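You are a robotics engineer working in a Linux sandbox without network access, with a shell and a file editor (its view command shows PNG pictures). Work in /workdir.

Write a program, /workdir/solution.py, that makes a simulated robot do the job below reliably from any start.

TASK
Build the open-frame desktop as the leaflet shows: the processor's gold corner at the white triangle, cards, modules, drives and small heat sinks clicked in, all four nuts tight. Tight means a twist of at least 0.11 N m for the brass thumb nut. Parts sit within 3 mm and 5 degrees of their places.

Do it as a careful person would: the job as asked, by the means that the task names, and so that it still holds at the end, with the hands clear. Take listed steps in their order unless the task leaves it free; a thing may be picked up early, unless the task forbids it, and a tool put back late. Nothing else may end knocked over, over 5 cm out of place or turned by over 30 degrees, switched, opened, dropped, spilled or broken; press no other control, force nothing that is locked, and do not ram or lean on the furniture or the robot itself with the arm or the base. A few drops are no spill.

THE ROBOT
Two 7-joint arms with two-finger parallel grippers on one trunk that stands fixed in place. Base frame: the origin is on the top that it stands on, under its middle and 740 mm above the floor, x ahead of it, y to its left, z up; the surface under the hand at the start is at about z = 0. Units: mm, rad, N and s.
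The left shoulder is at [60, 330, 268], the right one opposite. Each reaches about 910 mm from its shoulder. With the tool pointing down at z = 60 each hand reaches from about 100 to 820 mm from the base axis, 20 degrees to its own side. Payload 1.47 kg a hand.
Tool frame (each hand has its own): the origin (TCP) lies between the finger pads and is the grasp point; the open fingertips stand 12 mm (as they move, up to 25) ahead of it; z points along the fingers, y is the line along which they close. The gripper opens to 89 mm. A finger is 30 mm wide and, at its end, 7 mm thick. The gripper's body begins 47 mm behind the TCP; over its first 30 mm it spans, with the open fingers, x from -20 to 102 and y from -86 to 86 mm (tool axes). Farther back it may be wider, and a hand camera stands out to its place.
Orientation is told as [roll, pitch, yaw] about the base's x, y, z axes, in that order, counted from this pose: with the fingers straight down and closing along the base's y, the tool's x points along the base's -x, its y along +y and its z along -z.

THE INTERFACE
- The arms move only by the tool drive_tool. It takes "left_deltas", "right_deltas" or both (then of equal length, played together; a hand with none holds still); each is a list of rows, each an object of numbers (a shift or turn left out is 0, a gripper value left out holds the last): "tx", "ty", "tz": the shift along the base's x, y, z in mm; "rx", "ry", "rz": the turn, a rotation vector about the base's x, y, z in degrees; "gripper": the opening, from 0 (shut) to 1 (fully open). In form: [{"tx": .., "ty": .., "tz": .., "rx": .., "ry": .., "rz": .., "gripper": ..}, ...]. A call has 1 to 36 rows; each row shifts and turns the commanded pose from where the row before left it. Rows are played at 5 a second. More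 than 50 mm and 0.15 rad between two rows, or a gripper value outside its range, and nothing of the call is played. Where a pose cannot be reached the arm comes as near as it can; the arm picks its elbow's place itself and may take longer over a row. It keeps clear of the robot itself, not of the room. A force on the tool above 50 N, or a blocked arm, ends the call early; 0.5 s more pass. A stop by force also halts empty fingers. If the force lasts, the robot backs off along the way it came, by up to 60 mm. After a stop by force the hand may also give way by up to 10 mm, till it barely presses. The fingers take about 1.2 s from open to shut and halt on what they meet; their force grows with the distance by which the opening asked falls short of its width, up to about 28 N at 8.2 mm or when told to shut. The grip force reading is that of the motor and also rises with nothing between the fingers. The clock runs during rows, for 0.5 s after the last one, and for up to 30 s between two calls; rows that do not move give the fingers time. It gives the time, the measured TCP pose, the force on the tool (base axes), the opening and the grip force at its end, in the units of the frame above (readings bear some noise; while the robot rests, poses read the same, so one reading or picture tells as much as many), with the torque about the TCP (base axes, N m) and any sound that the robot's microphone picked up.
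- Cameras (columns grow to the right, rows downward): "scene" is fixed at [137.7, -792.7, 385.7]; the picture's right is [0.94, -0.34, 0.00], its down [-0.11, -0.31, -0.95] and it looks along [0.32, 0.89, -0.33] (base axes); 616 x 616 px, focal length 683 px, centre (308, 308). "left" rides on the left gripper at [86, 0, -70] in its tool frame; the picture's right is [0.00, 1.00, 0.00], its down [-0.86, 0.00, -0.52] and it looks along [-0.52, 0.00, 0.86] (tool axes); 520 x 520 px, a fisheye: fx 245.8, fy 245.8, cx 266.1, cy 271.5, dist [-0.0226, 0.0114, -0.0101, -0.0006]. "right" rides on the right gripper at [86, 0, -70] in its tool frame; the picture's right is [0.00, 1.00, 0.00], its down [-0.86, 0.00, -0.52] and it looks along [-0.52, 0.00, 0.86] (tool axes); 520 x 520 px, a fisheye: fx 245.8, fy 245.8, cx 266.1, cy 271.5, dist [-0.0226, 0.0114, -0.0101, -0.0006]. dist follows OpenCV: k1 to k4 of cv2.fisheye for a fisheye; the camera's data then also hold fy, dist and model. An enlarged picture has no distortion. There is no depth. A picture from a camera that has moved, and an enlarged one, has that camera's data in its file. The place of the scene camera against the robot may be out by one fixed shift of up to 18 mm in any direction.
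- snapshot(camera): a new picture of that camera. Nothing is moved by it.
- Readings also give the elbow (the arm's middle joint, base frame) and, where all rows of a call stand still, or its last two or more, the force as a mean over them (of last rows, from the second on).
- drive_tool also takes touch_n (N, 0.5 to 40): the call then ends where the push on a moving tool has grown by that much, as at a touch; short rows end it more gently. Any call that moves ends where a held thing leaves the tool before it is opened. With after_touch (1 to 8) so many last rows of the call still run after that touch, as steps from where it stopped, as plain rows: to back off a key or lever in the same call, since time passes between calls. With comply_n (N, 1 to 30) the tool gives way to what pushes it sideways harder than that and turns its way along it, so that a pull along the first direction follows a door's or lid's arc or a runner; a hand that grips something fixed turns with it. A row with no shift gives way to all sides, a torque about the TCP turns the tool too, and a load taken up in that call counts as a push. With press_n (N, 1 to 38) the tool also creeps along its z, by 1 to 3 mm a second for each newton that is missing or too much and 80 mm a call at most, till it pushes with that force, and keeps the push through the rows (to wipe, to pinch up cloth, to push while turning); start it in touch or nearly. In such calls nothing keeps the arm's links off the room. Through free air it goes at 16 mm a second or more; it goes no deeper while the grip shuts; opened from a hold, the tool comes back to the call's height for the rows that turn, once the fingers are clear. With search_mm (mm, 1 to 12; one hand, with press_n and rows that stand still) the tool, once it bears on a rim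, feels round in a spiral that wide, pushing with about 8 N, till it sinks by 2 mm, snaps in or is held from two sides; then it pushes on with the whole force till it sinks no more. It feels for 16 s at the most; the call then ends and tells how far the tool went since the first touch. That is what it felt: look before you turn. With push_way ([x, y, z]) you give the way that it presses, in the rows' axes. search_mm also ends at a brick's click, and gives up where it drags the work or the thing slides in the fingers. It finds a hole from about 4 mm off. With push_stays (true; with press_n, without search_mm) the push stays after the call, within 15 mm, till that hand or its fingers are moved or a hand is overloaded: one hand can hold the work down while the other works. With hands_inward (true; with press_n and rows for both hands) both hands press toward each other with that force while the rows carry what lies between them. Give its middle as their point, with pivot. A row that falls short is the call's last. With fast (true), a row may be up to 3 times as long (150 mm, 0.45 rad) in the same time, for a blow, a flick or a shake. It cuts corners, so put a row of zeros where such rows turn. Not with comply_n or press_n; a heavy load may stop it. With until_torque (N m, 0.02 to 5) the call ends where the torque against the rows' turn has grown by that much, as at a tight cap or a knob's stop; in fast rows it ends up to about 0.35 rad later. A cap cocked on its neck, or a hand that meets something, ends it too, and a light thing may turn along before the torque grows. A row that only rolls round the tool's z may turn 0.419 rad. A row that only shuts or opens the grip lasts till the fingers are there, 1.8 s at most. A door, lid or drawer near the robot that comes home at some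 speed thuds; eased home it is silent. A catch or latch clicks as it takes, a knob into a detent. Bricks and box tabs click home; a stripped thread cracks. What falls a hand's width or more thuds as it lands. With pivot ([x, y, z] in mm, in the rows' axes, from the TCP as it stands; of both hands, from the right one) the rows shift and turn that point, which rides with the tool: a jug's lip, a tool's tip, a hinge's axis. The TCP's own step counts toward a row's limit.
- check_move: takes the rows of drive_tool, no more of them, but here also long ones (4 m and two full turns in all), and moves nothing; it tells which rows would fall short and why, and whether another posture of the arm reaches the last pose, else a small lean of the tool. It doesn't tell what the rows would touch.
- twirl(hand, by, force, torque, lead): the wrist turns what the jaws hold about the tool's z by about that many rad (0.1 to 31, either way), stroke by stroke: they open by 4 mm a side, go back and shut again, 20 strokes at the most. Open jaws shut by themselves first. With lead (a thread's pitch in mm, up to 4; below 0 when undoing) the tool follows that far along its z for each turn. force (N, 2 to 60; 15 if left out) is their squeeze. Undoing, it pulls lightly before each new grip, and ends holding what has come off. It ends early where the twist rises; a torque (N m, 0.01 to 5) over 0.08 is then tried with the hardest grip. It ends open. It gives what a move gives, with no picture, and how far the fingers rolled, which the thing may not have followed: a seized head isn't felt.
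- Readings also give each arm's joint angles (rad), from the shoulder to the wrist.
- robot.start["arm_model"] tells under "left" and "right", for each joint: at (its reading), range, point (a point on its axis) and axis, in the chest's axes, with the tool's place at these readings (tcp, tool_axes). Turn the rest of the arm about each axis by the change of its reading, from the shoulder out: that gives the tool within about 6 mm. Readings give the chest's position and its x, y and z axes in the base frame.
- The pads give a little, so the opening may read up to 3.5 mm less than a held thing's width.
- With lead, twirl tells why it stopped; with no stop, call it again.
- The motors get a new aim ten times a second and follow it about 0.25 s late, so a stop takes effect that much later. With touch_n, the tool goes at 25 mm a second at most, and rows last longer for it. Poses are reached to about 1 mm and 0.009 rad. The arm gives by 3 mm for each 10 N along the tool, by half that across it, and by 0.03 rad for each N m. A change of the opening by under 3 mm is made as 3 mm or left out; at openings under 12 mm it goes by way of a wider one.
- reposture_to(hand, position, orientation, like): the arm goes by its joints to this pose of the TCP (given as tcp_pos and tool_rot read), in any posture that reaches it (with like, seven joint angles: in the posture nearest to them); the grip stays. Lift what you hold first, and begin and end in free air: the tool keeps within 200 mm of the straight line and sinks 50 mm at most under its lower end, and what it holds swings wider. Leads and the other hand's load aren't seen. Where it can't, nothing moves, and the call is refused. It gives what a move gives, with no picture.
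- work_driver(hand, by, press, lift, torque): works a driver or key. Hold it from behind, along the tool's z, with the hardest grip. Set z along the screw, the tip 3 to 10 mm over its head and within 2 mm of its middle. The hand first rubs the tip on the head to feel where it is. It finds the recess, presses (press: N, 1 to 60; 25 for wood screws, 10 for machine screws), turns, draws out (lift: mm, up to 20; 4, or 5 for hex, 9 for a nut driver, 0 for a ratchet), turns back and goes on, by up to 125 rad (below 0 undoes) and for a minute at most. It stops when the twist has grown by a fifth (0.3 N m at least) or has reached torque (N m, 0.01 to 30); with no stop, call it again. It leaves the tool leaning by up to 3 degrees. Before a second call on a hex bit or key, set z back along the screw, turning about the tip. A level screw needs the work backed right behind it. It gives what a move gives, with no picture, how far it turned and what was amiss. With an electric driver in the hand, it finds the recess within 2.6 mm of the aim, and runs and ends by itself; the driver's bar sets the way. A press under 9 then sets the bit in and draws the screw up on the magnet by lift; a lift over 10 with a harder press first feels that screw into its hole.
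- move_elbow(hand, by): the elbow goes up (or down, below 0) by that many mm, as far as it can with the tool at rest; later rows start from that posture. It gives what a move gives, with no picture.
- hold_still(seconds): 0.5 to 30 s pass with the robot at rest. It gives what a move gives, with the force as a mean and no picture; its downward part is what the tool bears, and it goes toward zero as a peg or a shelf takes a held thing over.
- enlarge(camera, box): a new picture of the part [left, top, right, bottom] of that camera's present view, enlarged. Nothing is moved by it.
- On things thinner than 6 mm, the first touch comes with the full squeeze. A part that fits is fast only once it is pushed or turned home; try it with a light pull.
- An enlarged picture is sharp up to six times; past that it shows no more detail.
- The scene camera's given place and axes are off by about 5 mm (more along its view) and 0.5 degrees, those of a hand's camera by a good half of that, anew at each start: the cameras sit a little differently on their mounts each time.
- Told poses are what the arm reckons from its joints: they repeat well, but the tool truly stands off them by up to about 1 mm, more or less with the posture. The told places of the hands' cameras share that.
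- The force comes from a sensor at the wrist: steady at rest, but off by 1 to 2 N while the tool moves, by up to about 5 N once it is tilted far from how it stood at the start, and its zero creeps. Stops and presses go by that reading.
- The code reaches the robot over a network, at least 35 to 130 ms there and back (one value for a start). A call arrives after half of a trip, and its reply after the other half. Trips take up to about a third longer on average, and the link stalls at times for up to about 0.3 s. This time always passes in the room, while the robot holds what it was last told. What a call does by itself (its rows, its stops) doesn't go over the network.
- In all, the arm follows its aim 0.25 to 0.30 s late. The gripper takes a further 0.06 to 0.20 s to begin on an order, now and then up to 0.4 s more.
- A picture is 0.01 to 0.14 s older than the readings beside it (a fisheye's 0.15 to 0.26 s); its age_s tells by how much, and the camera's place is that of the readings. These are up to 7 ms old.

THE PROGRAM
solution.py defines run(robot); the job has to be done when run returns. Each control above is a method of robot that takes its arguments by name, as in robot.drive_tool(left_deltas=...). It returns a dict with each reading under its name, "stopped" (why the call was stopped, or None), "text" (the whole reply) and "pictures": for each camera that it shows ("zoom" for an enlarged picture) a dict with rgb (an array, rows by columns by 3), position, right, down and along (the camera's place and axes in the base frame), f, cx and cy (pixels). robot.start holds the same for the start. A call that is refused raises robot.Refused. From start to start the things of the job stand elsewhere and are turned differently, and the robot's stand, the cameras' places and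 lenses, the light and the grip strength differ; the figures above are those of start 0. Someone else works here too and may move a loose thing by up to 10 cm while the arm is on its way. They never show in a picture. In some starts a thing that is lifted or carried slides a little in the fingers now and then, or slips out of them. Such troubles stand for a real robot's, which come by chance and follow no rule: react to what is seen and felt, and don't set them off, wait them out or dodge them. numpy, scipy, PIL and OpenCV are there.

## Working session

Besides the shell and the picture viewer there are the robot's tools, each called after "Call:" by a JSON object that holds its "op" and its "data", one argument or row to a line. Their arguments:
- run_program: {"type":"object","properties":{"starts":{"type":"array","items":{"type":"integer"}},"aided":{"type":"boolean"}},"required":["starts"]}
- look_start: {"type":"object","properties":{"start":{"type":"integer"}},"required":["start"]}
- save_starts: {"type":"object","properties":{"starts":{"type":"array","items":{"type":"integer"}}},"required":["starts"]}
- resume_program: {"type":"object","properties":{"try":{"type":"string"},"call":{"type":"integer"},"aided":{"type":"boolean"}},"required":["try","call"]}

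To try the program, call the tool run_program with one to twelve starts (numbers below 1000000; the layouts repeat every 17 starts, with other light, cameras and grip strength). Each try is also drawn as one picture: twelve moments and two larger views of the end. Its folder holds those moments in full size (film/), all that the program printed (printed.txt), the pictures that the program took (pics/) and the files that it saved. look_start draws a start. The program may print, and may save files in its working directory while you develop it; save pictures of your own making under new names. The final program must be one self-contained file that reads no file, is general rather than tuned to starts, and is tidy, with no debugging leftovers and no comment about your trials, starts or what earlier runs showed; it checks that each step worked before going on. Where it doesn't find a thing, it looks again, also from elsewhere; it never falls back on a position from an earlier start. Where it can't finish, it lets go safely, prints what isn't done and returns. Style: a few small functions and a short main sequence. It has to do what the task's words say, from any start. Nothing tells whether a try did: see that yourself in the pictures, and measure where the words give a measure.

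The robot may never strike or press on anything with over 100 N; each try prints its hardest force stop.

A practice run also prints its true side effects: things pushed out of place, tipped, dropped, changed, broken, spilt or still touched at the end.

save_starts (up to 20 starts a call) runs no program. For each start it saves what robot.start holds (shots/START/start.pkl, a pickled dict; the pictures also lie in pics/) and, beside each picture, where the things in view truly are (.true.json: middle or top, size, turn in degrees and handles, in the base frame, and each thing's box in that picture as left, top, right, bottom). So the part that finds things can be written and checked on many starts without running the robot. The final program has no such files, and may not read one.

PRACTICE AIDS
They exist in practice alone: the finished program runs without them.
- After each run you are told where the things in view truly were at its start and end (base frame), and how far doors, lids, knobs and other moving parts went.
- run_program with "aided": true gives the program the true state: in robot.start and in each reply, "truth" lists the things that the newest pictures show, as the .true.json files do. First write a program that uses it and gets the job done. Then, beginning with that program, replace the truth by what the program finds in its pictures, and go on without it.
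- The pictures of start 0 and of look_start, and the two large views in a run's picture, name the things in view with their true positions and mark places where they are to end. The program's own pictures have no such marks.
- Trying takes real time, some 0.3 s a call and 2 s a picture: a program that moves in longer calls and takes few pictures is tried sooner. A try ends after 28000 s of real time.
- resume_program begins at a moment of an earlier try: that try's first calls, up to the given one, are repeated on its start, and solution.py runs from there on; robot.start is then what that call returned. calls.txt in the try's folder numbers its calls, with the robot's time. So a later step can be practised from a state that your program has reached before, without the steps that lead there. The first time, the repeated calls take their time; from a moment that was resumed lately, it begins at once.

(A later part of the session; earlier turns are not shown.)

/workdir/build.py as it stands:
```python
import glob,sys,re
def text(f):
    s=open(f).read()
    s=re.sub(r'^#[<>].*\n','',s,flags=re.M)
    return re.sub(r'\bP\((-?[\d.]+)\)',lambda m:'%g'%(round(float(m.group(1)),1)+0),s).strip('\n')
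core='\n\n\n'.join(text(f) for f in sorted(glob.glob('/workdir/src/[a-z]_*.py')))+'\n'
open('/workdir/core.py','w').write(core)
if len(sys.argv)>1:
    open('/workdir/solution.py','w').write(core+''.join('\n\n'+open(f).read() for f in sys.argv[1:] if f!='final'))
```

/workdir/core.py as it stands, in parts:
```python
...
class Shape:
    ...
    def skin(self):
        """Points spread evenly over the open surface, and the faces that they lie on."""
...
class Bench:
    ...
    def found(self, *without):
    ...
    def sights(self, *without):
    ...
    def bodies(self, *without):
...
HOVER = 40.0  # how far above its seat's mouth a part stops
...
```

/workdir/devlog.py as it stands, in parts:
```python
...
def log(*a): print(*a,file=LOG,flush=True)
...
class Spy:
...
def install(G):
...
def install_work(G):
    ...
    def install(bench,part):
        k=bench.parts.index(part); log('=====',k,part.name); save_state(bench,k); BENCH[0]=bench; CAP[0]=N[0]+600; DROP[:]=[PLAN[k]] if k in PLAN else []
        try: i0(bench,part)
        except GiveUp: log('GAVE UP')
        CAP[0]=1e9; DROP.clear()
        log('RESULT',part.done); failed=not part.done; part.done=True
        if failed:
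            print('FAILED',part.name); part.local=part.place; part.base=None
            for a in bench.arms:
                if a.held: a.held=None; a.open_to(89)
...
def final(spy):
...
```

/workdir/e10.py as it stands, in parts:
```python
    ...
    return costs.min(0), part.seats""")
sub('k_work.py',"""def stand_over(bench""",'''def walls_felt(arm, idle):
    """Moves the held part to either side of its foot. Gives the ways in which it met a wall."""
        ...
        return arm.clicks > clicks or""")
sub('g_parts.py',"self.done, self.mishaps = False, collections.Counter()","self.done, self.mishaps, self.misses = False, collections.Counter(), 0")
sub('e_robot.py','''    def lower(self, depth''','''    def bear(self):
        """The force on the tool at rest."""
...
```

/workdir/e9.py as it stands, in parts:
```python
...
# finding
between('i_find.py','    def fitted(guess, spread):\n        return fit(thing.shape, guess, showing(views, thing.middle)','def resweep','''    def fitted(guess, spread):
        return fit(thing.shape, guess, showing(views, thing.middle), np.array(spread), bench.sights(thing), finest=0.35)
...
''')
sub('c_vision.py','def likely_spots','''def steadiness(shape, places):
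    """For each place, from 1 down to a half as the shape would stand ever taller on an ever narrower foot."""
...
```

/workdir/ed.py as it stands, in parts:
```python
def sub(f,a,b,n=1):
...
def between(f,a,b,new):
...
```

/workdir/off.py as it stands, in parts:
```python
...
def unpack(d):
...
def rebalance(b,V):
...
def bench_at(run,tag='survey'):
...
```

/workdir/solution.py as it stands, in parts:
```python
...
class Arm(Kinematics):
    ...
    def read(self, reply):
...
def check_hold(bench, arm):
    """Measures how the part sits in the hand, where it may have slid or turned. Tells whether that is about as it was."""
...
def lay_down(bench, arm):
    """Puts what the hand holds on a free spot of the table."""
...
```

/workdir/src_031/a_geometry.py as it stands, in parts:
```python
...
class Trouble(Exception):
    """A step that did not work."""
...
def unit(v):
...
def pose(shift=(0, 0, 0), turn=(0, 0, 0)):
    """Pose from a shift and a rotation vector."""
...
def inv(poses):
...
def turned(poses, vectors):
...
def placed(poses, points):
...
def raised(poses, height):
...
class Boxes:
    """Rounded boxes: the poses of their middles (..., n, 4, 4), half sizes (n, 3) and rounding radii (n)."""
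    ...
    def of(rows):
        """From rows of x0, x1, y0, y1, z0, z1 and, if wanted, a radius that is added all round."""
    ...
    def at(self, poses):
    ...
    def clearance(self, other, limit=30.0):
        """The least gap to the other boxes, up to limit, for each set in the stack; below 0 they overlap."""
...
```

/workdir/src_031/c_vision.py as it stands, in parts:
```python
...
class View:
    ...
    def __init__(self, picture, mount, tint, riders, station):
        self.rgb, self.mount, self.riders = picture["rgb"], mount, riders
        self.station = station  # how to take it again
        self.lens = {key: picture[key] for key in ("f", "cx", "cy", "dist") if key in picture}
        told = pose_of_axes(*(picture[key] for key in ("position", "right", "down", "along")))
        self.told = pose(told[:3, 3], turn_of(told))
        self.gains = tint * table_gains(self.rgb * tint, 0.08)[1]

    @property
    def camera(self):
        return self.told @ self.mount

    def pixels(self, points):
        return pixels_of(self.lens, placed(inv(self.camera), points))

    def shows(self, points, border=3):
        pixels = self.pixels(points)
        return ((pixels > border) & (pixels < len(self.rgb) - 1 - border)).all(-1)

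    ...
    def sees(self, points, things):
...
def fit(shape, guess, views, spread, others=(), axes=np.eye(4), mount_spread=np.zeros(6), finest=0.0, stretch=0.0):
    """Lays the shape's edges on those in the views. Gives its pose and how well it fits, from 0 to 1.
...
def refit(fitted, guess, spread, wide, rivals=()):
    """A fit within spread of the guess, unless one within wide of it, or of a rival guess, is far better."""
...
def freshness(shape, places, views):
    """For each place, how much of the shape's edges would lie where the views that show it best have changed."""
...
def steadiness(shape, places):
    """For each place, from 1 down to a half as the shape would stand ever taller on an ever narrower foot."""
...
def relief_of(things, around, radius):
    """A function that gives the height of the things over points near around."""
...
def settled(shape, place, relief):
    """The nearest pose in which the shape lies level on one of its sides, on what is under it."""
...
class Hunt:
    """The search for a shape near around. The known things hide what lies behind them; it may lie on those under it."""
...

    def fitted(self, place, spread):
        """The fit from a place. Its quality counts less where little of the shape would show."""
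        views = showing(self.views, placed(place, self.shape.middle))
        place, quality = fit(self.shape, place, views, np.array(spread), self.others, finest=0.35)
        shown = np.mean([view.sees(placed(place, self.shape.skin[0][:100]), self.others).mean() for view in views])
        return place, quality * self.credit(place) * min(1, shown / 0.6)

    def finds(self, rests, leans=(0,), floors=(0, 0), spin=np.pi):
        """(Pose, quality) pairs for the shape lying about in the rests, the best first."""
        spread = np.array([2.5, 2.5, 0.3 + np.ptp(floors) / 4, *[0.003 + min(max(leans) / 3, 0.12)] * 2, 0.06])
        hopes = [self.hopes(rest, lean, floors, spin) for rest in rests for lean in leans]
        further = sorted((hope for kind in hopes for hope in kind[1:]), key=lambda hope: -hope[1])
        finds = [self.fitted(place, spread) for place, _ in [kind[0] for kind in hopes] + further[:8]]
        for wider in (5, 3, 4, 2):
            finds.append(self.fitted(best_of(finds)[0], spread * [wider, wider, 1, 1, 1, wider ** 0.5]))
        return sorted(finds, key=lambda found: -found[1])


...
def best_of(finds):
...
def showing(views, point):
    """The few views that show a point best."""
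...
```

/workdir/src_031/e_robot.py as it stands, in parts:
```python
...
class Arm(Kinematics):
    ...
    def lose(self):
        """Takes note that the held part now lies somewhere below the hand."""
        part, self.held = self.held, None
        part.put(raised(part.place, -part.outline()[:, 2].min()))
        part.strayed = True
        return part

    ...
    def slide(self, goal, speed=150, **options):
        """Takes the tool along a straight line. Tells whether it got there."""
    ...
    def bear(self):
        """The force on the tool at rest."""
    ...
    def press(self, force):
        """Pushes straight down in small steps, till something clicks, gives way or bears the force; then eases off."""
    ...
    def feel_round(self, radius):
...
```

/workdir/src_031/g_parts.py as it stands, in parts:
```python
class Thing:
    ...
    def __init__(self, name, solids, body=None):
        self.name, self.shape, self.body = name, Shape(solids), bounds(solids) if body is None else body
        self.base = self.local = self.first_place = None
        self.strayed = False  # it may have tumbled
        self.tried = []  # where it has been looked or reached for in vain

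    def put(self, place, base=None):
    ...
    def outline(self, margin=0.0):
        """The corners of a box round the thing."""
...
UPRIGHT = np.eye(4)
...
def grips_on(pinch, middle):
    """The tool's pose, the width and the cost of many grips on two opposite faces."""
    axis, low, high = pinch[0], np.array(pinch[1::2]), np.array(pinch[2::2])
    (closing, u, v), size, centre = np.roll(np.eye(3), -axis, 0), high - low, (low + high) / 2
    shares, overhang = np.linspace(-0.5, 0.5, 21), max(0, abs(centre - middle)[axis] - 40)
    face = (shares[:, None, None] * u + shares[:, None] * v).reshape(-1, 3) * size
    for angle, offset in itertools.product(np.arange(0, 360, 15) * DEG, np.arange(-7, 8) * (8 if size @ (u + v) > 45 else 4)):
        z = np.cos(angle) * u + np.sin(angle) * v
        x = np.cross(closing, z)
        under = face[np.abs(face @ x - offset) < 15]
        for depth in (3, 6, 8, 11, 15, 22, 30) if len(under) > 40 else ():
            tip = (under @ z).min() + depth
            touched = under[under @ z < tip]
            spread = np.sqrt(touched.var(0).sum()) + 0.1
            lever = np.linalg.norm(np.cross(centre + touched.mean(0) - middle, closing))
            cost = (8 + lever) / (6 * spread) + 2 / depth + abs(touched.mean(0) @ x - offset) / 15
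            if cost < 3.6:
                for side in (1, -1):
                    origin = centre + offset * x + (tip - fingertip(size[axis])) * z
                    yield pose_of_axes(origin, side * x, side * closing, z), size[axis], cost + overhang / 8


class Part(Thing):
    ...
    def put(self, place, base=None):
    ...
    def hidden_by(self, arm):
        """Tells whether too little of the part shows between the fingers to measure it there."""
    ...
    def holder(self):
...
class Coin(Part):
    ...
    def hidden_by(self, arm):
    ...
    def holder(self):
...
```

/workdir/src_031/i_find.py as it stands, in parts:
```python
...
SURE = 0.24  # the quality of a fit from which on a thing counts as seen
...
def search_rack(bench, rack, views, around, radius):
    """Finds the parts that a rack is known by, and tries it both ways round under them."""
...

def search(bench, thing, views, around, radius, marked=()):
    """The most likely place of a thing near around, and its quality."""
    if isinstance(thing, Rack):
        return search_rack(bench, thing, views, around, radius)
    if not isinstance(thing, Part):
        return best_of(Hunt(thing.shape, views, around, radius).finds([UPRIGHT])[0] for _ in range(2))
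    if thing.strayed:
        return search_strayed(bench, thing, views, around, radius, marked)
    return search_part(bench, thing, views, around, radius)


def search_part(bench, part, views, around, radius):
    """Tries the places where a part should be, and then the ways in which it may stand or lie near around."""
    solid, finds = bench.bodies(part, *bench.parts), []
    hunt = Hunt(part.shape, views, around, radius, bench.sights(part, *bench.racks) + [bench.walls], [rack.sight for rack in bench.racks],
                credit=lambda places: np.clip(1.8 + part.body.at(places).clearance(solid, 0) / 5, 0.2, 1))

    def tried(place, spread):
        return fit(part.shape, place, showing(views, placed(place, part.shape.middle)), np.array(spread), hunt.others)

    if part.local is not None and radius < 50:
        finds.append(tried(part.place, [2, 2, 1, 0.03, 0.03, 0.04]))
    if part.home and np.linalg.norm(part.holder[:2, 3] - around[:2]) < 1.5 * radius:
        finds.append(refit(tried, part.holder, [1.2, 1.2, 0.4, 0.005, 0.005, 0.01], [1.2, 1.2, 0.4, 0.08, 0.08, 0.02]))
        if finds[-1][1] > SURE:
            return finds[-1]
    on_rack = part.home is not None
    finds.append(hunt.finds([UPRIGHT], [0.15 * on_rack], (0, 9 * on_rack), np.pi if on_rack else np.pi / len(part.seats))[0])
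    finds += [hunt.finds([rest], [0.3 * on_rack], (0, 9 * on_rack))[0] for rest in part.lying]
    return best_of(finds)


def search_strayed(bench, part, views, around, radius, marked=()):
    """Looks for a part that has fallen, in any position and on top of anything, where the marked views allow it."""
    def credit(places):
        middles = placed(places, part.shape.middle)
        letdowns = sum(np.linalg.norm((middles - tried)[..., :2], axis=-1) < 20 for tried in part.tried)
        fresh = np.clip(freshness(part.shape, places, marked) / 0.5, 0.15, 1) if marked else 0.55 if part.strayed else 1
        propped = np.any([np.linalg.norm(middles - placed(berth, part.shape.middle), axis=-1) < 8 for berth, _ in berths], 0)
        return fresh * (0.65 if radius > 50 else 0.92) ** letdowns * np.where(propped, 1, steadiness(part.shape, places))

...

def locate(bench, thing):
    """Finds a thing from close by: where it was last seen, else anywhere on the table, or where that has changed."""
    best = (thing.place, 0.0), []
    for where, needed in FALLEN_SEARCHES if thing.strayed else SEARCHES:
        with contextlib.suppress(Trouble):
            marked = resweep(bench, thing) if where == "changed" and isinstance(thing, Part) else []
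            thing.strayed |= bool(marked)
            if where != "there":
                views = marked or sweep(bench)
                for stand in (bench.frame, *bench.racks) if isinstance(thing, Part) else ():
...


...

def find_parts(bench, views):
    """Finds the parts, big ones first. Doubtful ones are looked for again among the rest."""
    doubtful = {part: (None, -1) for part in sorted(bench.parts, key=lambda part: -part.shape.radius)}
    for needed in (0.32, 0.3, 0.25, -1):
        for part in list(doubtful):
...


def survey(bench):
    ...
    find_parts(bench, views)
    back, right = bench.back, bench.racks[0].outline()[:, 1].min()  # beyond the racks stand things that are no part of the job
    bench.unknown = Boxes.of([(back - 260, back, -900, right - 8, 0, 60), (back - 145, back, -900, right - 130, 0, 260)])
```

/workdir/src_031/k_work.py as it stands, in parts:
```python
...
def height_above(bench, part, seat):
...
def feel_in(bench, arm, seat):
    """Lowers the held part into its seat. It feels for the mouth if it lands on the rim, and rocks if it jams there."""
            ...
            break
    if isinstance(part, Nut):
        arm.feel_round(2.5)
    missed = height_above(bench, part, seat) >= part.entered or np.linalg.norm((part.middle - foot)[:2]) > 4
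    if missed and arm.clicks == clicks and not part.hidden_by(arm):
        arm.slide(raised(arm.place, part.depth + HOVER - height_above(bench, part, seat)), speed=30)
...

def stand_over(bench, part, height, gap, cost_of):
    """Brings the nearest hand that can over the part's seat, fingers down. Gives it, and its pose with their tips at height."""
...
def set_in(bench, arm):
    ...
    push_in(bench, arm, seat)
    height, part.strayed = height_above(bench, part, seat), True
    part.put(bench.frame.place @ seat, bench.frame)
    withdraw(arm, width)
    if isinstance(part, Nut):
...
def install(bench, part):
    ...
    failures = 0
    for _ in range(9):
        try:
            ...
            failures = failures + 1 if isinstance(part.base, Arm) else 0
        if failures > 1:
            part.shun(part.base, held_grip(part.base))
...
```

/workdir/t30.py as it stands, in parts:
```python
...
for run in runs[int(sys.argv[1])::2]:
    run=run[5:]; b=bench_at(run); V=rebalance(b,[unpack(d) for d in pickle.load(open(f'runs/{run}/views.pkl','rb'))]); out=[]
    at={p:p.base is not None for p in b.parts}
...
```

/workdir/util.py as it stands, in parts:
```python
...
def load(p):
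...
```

```bash
cd /workdir; export OMP_NUM_THREADS=1 OPENBLAS_NUM_THREADS=1; cat > edit1.py <<'E'
from ed import *
# ---- vision: edge-on fits count less
between('c_vision.py','    def fitted(self, place, spread):','    def finds(','''    def fitted(self, place, spread):
        """The fit from a place. Its quality counts less where much of the shape would be hidden, or show only edge-on."""
        shape, views = self.shape, showing(self.views, placed(place, self.shape.middle))
        place, quality = fit(shape, place, views, np.array(spread), self.others, finest=0.35)
        points, normals = placed(place, shape.skin[0][:100]), turned(place, shape.normals[shape.skin[1][:100]])
        seen = np.array([view.sees(points, self.others) for view in views])
        facing = np.array([np.abs((normals * unit(points - view.camera[:3, 3])).sum(1)) for view in views])
        return place, quality * self.credit(place) * min(1, seen.mean() / 0.6) * np.clip((seen * facing).mean(1).max() / 0.3, 0.5, 1)

''')
# ---- finding
between('i_find.py','def search(bench, thing','def locate(','''def search(bench, thing, views, around, radius, marked=()):
    """The most likely place of a thing near around, and its quality."""
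    if isinstance(thing, Rack):
        return search_rack(bench, thing, views, around, radius)
    if not isinstance(thing, Part):
        return best_of(Hunt(thing.shape, views, around, radius).finds([UPRIGHT])[0] for _ in range(2))
    finds = [search_strayed(bench, thing, views, around, radius, marked)] if thing.strayed else []
    if not thing.strayed or thing.left_at is None and not marked:
        finds += [search_part(bench, thing, views, around, radius) for _ in range(1 + 2 * (radius > 50))]
    return best_of(finds)


def plausibility(bench, part, places, radius):
    """For each place, 1, or less where the part was sought in vain, where its twin is, or among things outside the job."""
    middles = placed(places, part.shape.middle)

    def count_near(points, reach):
        return sum(np.linalg.norm((middles - point)[..., :2], axis=-1) < reach for point in points)

    twins = [other.middle for other in bench.found(part) if other.name == part.name]
    outside = np.where(Boxes.of([(0, 0, 0, 0, 0, 0, 1)]).at(pose(middles * [1, 1, 0])).clearance(bench.unknown) < 0, 0.6, 1)
    return (0.65 if radius > 50 else 0.92) ** count_near(part.tried, 20) * 0.1 ** count_near(twins, 5) * outside


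def search_part(bench, part, views, around, radius):
    """Tries the places where a part should be, and then the ways in which it may stand or lie near around."""
    def credit(places):
        return np.clip(1.8 + part.body.at(places).clearance(solid, 0) / 5, 0.2, 1) * plausibility(bench, part, places, radius)

    def tried(place, spread):
        return fit(part.shape, place, showing(views, placed(place, part.shape.middle)), np.array(spread), hunt.others)

    solid, finds = bench.bodies(part, *bench.parts), []
    hunt = Hunt(part.shape, views, around, radius, bench.sights(part, *bench.racks) + [bench.walls],
                [rack.sight for rack in bench.racks], credit=credit)
    if part.local is not None and radius < 50:
        finds.append(hunt.fitted(part.place, [2, 2, 1, 0.03, 0.03, 0.04]))
    if part.home and np.linalg.norm(part.holder[:2, 3] - around[:2]) < 1.5 * radius:
        finds.append(refit(tried, part.holder, [1.2, 1.2, 0.4, 0.005, 0.005, 0.01], [1.2, 1.2, 0.4, 0.08, 0.08, 0.02]))
        if finds[-1][1] > SURE:
            return finds[-1]
    on_rack = part.home is not None
    finds.append(hunt.finds([UPRIGHT], [0.15 * on_rack], (0, 9 * on_rack), np.pi if on_rack else np.pi / len(part.seats))[0])
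    finds += [hunt.finds([rest], [0.3 * on_rack], (0, 9 * on_rack))[0] for rest in part.lying]
    return best_of(finds)


def search_strayed(bench, part, views, around, radius, marked=()):
    """Looks for a part that has fallen, in any position and on top of anything, where the marked views allow it."""
    def credit(places):
        middles = placed(places, part.shape.middle)
        bare = relief(middles) < 1
        fresh = np.clip(freshness(part.shape, places, marked) / 0.5, 0.15, 1) if marked else np.where(~bare & part.strayed, 0.55, 1)
        propped = np.any([np.linalg.norm(middles - placed(berth, part.shape.middle), axis=-1) < 8 for berth, _ in berths], 0)
        steady = np.where(propped, 1, steadiness(part.shape, places) ** np.where(bare, 0.5, 1))
        return fresh * steady * plausibility(bench, part, places, radius)

    def favoured(place, spread):
        place, quality = hunt.fitted(place, spread)
        return place, 1.15 * quality

    under = bench.sights(part)
    berths = [(raised(bench.frame.place @ part.seat, 2), 2)] + ([(part.holder, 0.4)] if part.home else [])
    if part.left_at is not None:
        berths = [berth for berth in berths + [(part.left_at, 2)] if np.linalg.norm((berth[0] - part.left_at)[:2, 3]) < 40]
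    relief = relief_of(under, around, radius + 2 * part.shape.radius)
    hunt = Hunt(part.shape, views, around, radius, [bench.walls], under, relief, credit)
    finds = hunt.finds(part.rests, (0.3, 1.6), (-min(part.shape.radius / 3, 20), 6))
    if part.local is not None:
        finds.append(hunt.fitted(part.place, [5, 5, 5, 0.1, 0.1, 0.1]))
    for place, height in berths:
        if np.linalg.norm(placed(place, part.shape.middle)[:2] - around[:2]) < 1.5 * radius:
            finds.append(favoured(place, [1, 1, height, 0.02, 0.02, 0.01]))
    best = best_of(finds)[0]
    finds += [hunt.fitted(best @ turn, [2, 2, 2, 0.04, 0.04, 0.04]) for turn in part.lookalikes]
    return best_of(finds + [favoured(settled(part.shape, best_of(finds)[0], relief), [1.5, 1.5, 0.4, 0.015, 0.015, 0.04])])


''')
sub('i_find.py','''    find_parts(bench, views)
    back, right''','''    back, right''')
sub('i_find.py','''(back - 145, back, -900, right - 130, 0, 260)])''','''(back - 145, back, -900, right - 130, 0, 260)])
    find_parts(bench, views)''')
sub('i_find.py','for needed in (0.32, 0.3, 0.25, -1):','for needed in (0.33, 0.33, 0.32, 0.3, 0.25, -1):')
# ---- parts
sub('g_parts.py','''        self.strayed = False  # it may have tumbled
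''','''        self.strayed, self.left_at = False, None  # it may have tumbled, from where a hand left it
''')
sub('g_parts.py','''    @property
    def place(self):
        return self.local if''','''    def leave(self, place, base=None):
        self.put(place, base)
        self.strayed, self.left_at = True, place

    @property
    def place(self):
        return self.local if''')
sub('g_parts.py','''        for depth in (3, 6, 8, 11, 15, 22, 30) if len(under) > 40 else ():''','''        for depth in () if len(under) <= 40 else (3, 6, 8, 11, 15, 22, 30) if np.ptp(under @ z) > 5 else (1.5, 3, 6):''')
sub('e_robot.py','''        part.put(raised(part.place, -part.outline()[:, 2].min()))
        part.strayed = True
''','''        part.leave(raised(part.place, -part.outline()[:, 2].min()))
''')
sub('k_work.py','''    height, part.strayed = height_above(bench, part, seat), True
    part.put(bench.frame.place @ seat, bench.frame)
''','''    height = height_above(bench, part, seat)
    part.leave(bench.frame.place @ seat, bench.frame)
''')
# ---- insertion
between('k_work.py','    if isinstance(part, Nut):\n        arm.feel_round(2.5)','def stand_over(','''    height = height_above(bench, part, seat)
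    missed = height >= max(part.entered, min(0.65 * part.depth, 4)) or np.linalg.norm((part.middle - foot)[:2]) > 4
    if missed and arm.clicks == clicks and not part.hidden_by(arm):
        arm.slide(raised(arm.place, part.depth + HOVER - height), speed=30)
        raise Trouble(f"the {part.name} does not go in")


def walls_felt(arm, idle):
    """Moves the held part to either side of its foot. Gives the ways in which it met a wall."""
    start, ways = raised(arm.place, 0.4), []
    for way in np.outer((1, -1), arm.held.place[:3, 0]):
        arm.slide(start, speed=20)
        arm.slide(pose(3.2 * way) @ start, speed=8, touch_n=5)
        if (idle - arm.bear()) @ way > 0.8:
            ways.append(way)
    arm.slide(start, speed=20)
    return ways


def push_in(bench, arm, seat):
    """Lowers the held part into its seat and presses on it. If its thin foot then stands beside the slot, it moves over."""
    part, clicks, idle = arm.held, arm.clicks, arm.bear()
    while True:
        feel_in(bench, arm, seat)
        if arm.clicks == clicks and not isinstance(part, Nut):
            arm.press(40 if part.topples else 26 if part.clicks else 7)
        walls = walls_felt(arm, idle) if part.topples and arm.clicks == clicks and part.misses < 4 else None
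        if walls is None or len(walls) == 2 or arm.clicks > clicks:
            return
        part.misses += 1
        again = walls and part.misses % 2
        arm.slide(raised(arm.place, part.depth + (8 if again else HOVER)), speed=30)
        if not again:
            raise Trouble(f"the {part.name} has missed its slot")
        arm.slide(pose(4.8 * walls[0]) @ arm.aim, speed=30)
        part.put(raised(bench.frame.place @ seat, part.depth + 4), arm)


''')
sub('k_work.py','''    height = height_above(bench, part, seat)
    missed =''','''    if isinstance(part, Nut):
        arm.feel_round(2.5)
    height = height_above(bench, part, seat)
    missed =''')
sub('k_work.py','for _ in range(9):','for _ in range(12):')
sub('k_work.py','if failures > 1:','if failures > 2:')
E
python3 edit1.py && python3 build.py && cat src/a_geometry.py | sed -n 95,163p; python3 t48.py
```

```text
def raised(poses, height):
    return pose(height * Z) @ poses


def backed(tools, distance):
    return tools @ pose(-distance * Z)


@dataclass
class Boxes:
    """Rounded boxes: the poses of their middles (..., n, 4, 4), half sizes (n, 3) and rounding radii (n)."""
    poses: np.ndarray
    half: np.ndarray
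    radius: np.ndarray

    @staticmethod
    def of(rows):
        """From rows of x0, x1, y0, y1, z0, z1 and, if wanted, a radius that is added all round."""
        rows = np.array([tuple(row) + (0,) * (7 - len(row)) for row in rows], float).reshape(-1, 7)
        low, high = rows[:, 0:6:2], rows[:, 1:6:2]
        return Boxes(pose((low + high) / 2), np.abs(high - low) / 2, rows[:, 6])

    def at(self, poses):
        return Boxes(poses[..., None, :, :] @ self.poses, self.half, self.radius)

    def __add__(self, other):
        stack = np.broadcast_shapes(self.poses.shape[:-3], other.poses.shape[:-3])
        poses = [np.broadcast_to(b.poses, stack + b.poses.shape[-3:]) for b in (self, other)]
        return Boxes(np.concatenate(poses, -3), np.vstack([self.half, other.half]), np.r_[self.radius, other.radius])

    def __getitem__(self, which):
        return Boxes(self.poses[..., which, :, :], self.half[which], self.radius[which])

    def extent(self):
        return np.einsum("...nij,nj->...ni", np.abs(self.poses[..., :3, :3]), self.half) + self.radius[:, None]

    def clearance(self, other, limit=30.0):
        """The least gap to the other boxes, up to limit, for each set in the stack; below 0 they overlap."""
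        stack = np.broadcast_shapes(self.poses.shape[:-3], other.poses.shape[:-3])
        count = int(np.prod(stack))
        a, b, a_extent, b_extent = (np.broadcast_to(v, stack + v.shape[-n:]).reshape((count,) + v.shape[-n:]) for v, n in
                                    ((self.poses, 3), (other.poses, 3), (self.extent() + limit, 2), (other.extent(), 2)))
        (a_low, a_high), (b_low, b_high) = ((p[..., :3, 3] - e, p[..., :3, 3] + e) for p, e in ((a, a_extent), (b, b_extent)))
        gaps = np.full(count, float(limit))
        for first in range(0, count if len(self.half) else 0, 200):
            some = slice(first, first + 200)
            s, j = np.nonzero(((b_low[some] < a_high[some].max(1)[:, None]) & (b_high[some] > a_low[some].min(1)[:, None])).all(2))
            s += first
            pairs, i = np.nonzero(((b_low[s, j, None] < a_high[s]) & (b_high[s, j, None] > a_low[s])).all(2))
            s, j = s[pairs], j[pairs]
            np.minimum.at(gaps, s, box_gap(a[s, i], self.half[i], b[s, j], other.half[j]) - self.radius[i] - other.radius[j])
        return gaps.reshape(stack)


def box_gap(a, a_half, b, b_half):
    """The widest gap between paired boxes along their separating axes."""
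    b_axes = np.swapaxes(b[:, :3, :3], 1, 2) @ a[:, :3, :3]
    offset = np.einsum("ni,nij->nj", b[:, :3, 3] - a[:, :3, 3], a[:, :3, :3])
    a_axes = np.broadcast_to(np.eye(3), b_axes.shape)
    near_b = offset
    for _ in range(2):
        near_a = np.clip(near_b, -a_half, a_half)
        along_b = np.clip(np.einsum("nij,nj->ni", b_axes, near_a - offset), -b_half, b_half)
        near_b = offset + np.einsum("ni,nij->nj", along_b, b_axes)
    crossed = np.cross(a_axes[:, :, None], b_axes[:, None]).reshape(-1, 9, 3)
    axes = unit(np.concatenate([a_axes, b_axes, crossed, (near_b - near_a)[:, None]], 1) + 1e-7)
    reach = np.abs(axes) @ a_half[..., None] + np.abs(axes @ np.swapaxes(b_axes, 1, 2)) @ b_half[..., None]
    return (np.abs(axes @ offset[..., None]) - reach)[..., 0].max(1, initial=-np.inf)
20
graphics [467. 460.  11.]
0.44 [401. 507.  39.] [-0.12 -0.12  0.99] 8s
0.12 [501.  65.  33.] [-0.05 -0.02  1.  ] 9s
0.14 [499.  73.  44.] [-0.01  0.    1.  ] 8s
0.16 [ 498. -421.   66.] [ 0.13  0.98 -0.15] 18s
0.16 [ 498. -421.   66.] [ 0.13  0.98 -0.15] 18s
0.23 [309. 249.  41.] [-0.82 -0.46 -0.34] 20s
0.27 [401. 507.  39.] [-0.12 -0.12  0.99] 18s
  raw 0.44247974652313643 0.6133199125609958
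0.1 [477. 437.  51.] [0.47 0.87 0.15] 18s
  raw 0.10382531769365404 1.0
```

```bash
cd /workdir; export OMP_NUM_THREADS=1 OPENBLAS_NUM_THREADS=1; grep -n "inv\b" src/a_geometry.py | head -3; cat > edit2.py <<'E'
from ed import *
between('c_vision.py','        points, normals = placed(place, shape.skin[0][:100])','    def finds(','''        shown = np.mean([view.sees(placed(place, shape.skin[0][:100]), self.others).mean() for view in views])
        bulk, sights = np.cov(shape.skin[0].T), unit(placed(inv(place), np.array([view.camera[:3, 3] for view in views])) - shape.middle)
        broadside = np.sqrt(np.linalg.eigvalsh(bulk)[0] * (sights @ inv(bulk) * sights).sum(1).max())
        return place, quality * self.credit(place) * min(1, shown / 0.6) * np.clip(2 * broadside, 0.5, 1)

''')
E
python3 edit2.py; python3 build.py; cat > t49.py <<'E'
"""survey regression: find_parts on stored views against the stored survey state"""
from off import *
import time,sys
for run in sys.argv[1:]:
    bench_at.cache_clear(); B=bench_at(run,'survey'); V=rebalance(B,[unpack(d) for d in pickle.load(open(f'runs/{run}/views.pkl','rb'))])
    old=[p.middle for p in B.parts]; Q={}; s0=C.search_part
    def sp(b,p,*a):
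        o=s0(b,p,*a); Q.setdefault(B.parts.index(p),[]).append(round(float(o[1]),2)); return o
    C.search_part=sp
    for p in B.parts: p.local=p.base=None
    t0=time.time(); find_parts(B,V); C.search_part=s0
    errs=[min(np.linalg.norm(p.middle-o) for o,q in zip(old,B.parts) if q.name==p.name) for p in B.parts]
    print(run,'%.0fs'%(time.time()-t0),'off:',[(k,round(e)) for k,e in enumerate(errs) if e>3],'doubt:',{k:q for k,q in Q.items() if len(q)>1},flush=True)
E
(python3 t49.py 029_start77 029_start78 029_start79 029_start80 029_start90 > o1.txt 2>&1 &  python3 t49.py 029_start81 029_start82 029_start83 029_start84 029_start86 > o2.txt 2>&1; wait); cat o1.txt o2.txt
```

```text
53:def inv(poses):
54:    return np.linalg.inv(poses)
78:    return np.concatenate([goal[..., :3, 3] - start[..., :3, 3], turn_of(goal @ inv(start))], -1)
029_start77 86s off: [(8, 13)] doubt: {8: [0.18, 0.21, 0.24, 0.22, 0.21]}
029_start78 52s off: [] doubt: {9: [0.33, 0.33, 0.33]}
029_start79 53s off: [] doubt: {}
029_start80 57s off: [] doubt: {9: [0.3, 0.3, 0.3, 0.3]}
029_start90 57s off: [] doubt: {11: [0.14, 0.59]}
029_start81 64s off: [] doubt: {16: [0.31, 0.31, 0.31, 0.31]}
029_start82 58s off: [] doubt: {}
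029_start83 64s off: [] doubt: {11: [0.3, 0.3, 0.3, 0.3], 7: [0.22, 0.74]}
029_start84 60s off: [] doubt: {}
029_start86 57s off: [] doubt: {}
```

```bash
cd /workdir; export OMP_NUM_THREADS=1 OPENBLAS_NUM_THREADS=1; python3 lg.py 029_start77 5 6 7 8 | cut -c1-150; grep -l "strays" t*.py | tr '\n' ' '; cat $(grep -l "strays" t*.py | sort -V | tail -1) | head -40; sed -n 1,12p src/d_arm.py >/dev/null; sed -n 1,60p src/a_geometry.py
```

```text
## 029_start77
5 thumb n @499 S22q.86 L[17.6] T.62:1.4 {fingers missed} S22q.01 S22q.01 S600q.79 S22q.85 R[17.6] T.60:0.4 h.55:0.1 h.25:0.6 f.30:2.2 h.24:0.3 f.32:0.
6 thumb n @649 S22q.88 L[17.6] T.59:1.6 h.63:0.8 h.59:0.9 f.46:2.1 h.58:0.4 f.44:0.3 z11.8 z2.2 ~ z1.4 f.39:0.1 ST
7 thumb n @722 S22q.91 L[17.6] T.62:1.2 h.63:0.6 h.58:0.8 f.35:1.2 h.55:0.2 f.34:1.0 z12.4 z4.0 ~ z3.5 f.35:0.2 ST
8 thumb n @796 S22q.63 L[17.6] T.56:0.9 h.53:1.4 h.61:0.9 f.35:0.3 h.56:0.4 f.30:0.6 z12.2 z4.5 ~ z4.1 f.37:1.0 ST f.31:0.5 ST f.39:0.5 ST f.33:0.7 ST
t12.py t13.py t15.py from t12 import *
import time,sys
# stored close-ups whose old find was right: does the new search agree?
cases=[]
for run in sorted(glob.glob('runs/019*')):
    run=run[5:]
    for n in strays(run):
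        d=pickle.load(open(f'runs/{run}/stray_{n}.pkl','rb'))
        if d['radius']!=22 or not d['truth']: continue
        c=np.array(d['truth'][-1][1]['centre'])
        if np.linalg.norm(c[:2]-d['around'][:2])<25 and d['truth'][-1][0]>n-12 and d['k'] not in (5,6,7,8): cases.append((run,n,d['k']))
seen=set(); cases=[c for c in cases if (c[0],c[2]) not in seen and not seen.add((c[0],c[2]))]
print(len(cases))
for run,n,k in cases[int(sys.argv[1])::2]:
    b,d=stray(run,n); p=d['part']; t=d['truth'][-1][1]; t0=time.time()
    T,q=search_strayed(b,p,d['views'],d['around'],22)
    f=lambda T:'%s t%.0f'%((placed(T,p.shape.middle)-t['centre']).round(1),np.degrees(np.arccos(T[2,2].clip(-1,1))))
    print(run[-2:],n,p.name[:9],'z%d tilt'%t['centre'][2],t['tilt'],'| old q%.2f'%d['out'][1],f(d['out'][0]),'| new q%.2f'%q,f(T),'%.0fs'%(time.time()-t0),flush=True)
"""Builds the open-frame desktop with two arms, their hand cameras and a box model of every part.

Units are mm, rad and N. Poses are 4 x 4 matrices, often stacked; "a_in_b" is the pose of a in the axes of b.
"""
import collections
import contextlib
import copy
import itertools
from dataclasses import dataclass, field
from functools import cached_property, lru_cache

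import cv2
import numpy as np
from scipy.spatial import ConvexHull
from scipy.spatial.transform import Rotation

RNG = np.random.default_rng(0)
X, Y, Z = np.eye(3)
DEG = np.pi / 180


class Trouble(Exception):
    """A step that did not work."""


class Refusal(Trouble):
    """A call that the robot did not take."""


class Slip(Exception):
    """A part that has left the fingers, which makes the whole plan for it void."""


# ---------------------------------------------------------------- geometry

def unit(v):
    return v / np.maximum(np.linalg.norm(v, axis=-1, keepdims=True), 1e-9)


def pose(shift=(0, 0, 0), turn=(0, 0, 0)):
    """Pose from a shift and a rotation vector."""
    shift, turn = np.broadcast_arrays(np.asarray(shift, float), np.asarray(turn, float))
    out = np.zeros(shift.shape[:-1] + (4, 4))
    out[..., :3, :3] = Rotation.from_rotvec(turn.reshape(-1, 3).copy()).as_matrix().reshape(shift.shape + (3,))
    out[..., :3, 3], out[..., 3, 3] = shift, 1
    return out


def pose_of_axes(origin, x, y, z):
    return np.vstack([np.column_stack([x, y, z, origin]), [0, 0, 0, 1]]).astype(float)


def inv(poses):
    return np.linalg.inv(poses)


def turn_of(poses):
    return Rotation.from_matrix(poses[..., :3, :3].reshape(-1, 3, 3)).as_rotvec().reshape(poses.shape[:-2] + (3,))
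```

```bash
cd /workdir; sed -i 's/CAP\[0\]=N\[0\]+600/CAP[0]=N[0]+320/' devlog.py; cat > exp_sub2.py <<'E'
import sys; sys.path.insert(0,'/workdir')
import devlog
_run=run
def run(robot):
    devlog.install(globals()); devlog.install_work(globals())
    dice=devlog.DICE; s0=globals()['survey']; r0=globals()['regrip']; laid=[]
    def survey(bench):
        s0(bench); a,b=map(int,dice.choice([9,11,12,13,14,15,18,1],2,replace=False))
        if a==13: a,b=b,a
        devlog.PLAN[b]=str(dice.choice(['lift','carry'])); laid.append(bench.parts[a]); devlog.log('PLAN lay',a,'drop',b)
        bench.steps=[[bench.parts[k] for k in ks if k in (9,11,12,14,15,a,b)] for ks in ([1],[9],[11,12,13],[14,15],[18])]
        bench.steps=[s for s in bench.steps if s]
    def regrip(bench,part):
        if part in laid:
            laid.clear(); devlog.log('INJECT lay'); check_hold(bench,part.base); lay_down(bench,part.base); raise Trouble('laid')
        r0(bench,part)
    globals().update(survey=survey,regrip=regrip)
    spy=devlog.Spy(robot); _run(spy); devlog.final(spy)
E
python3 build.py exp_sub2.py; python3 -c "import ast;ast.parse(open('solution.py').read())"
```

```text
(no output)
```

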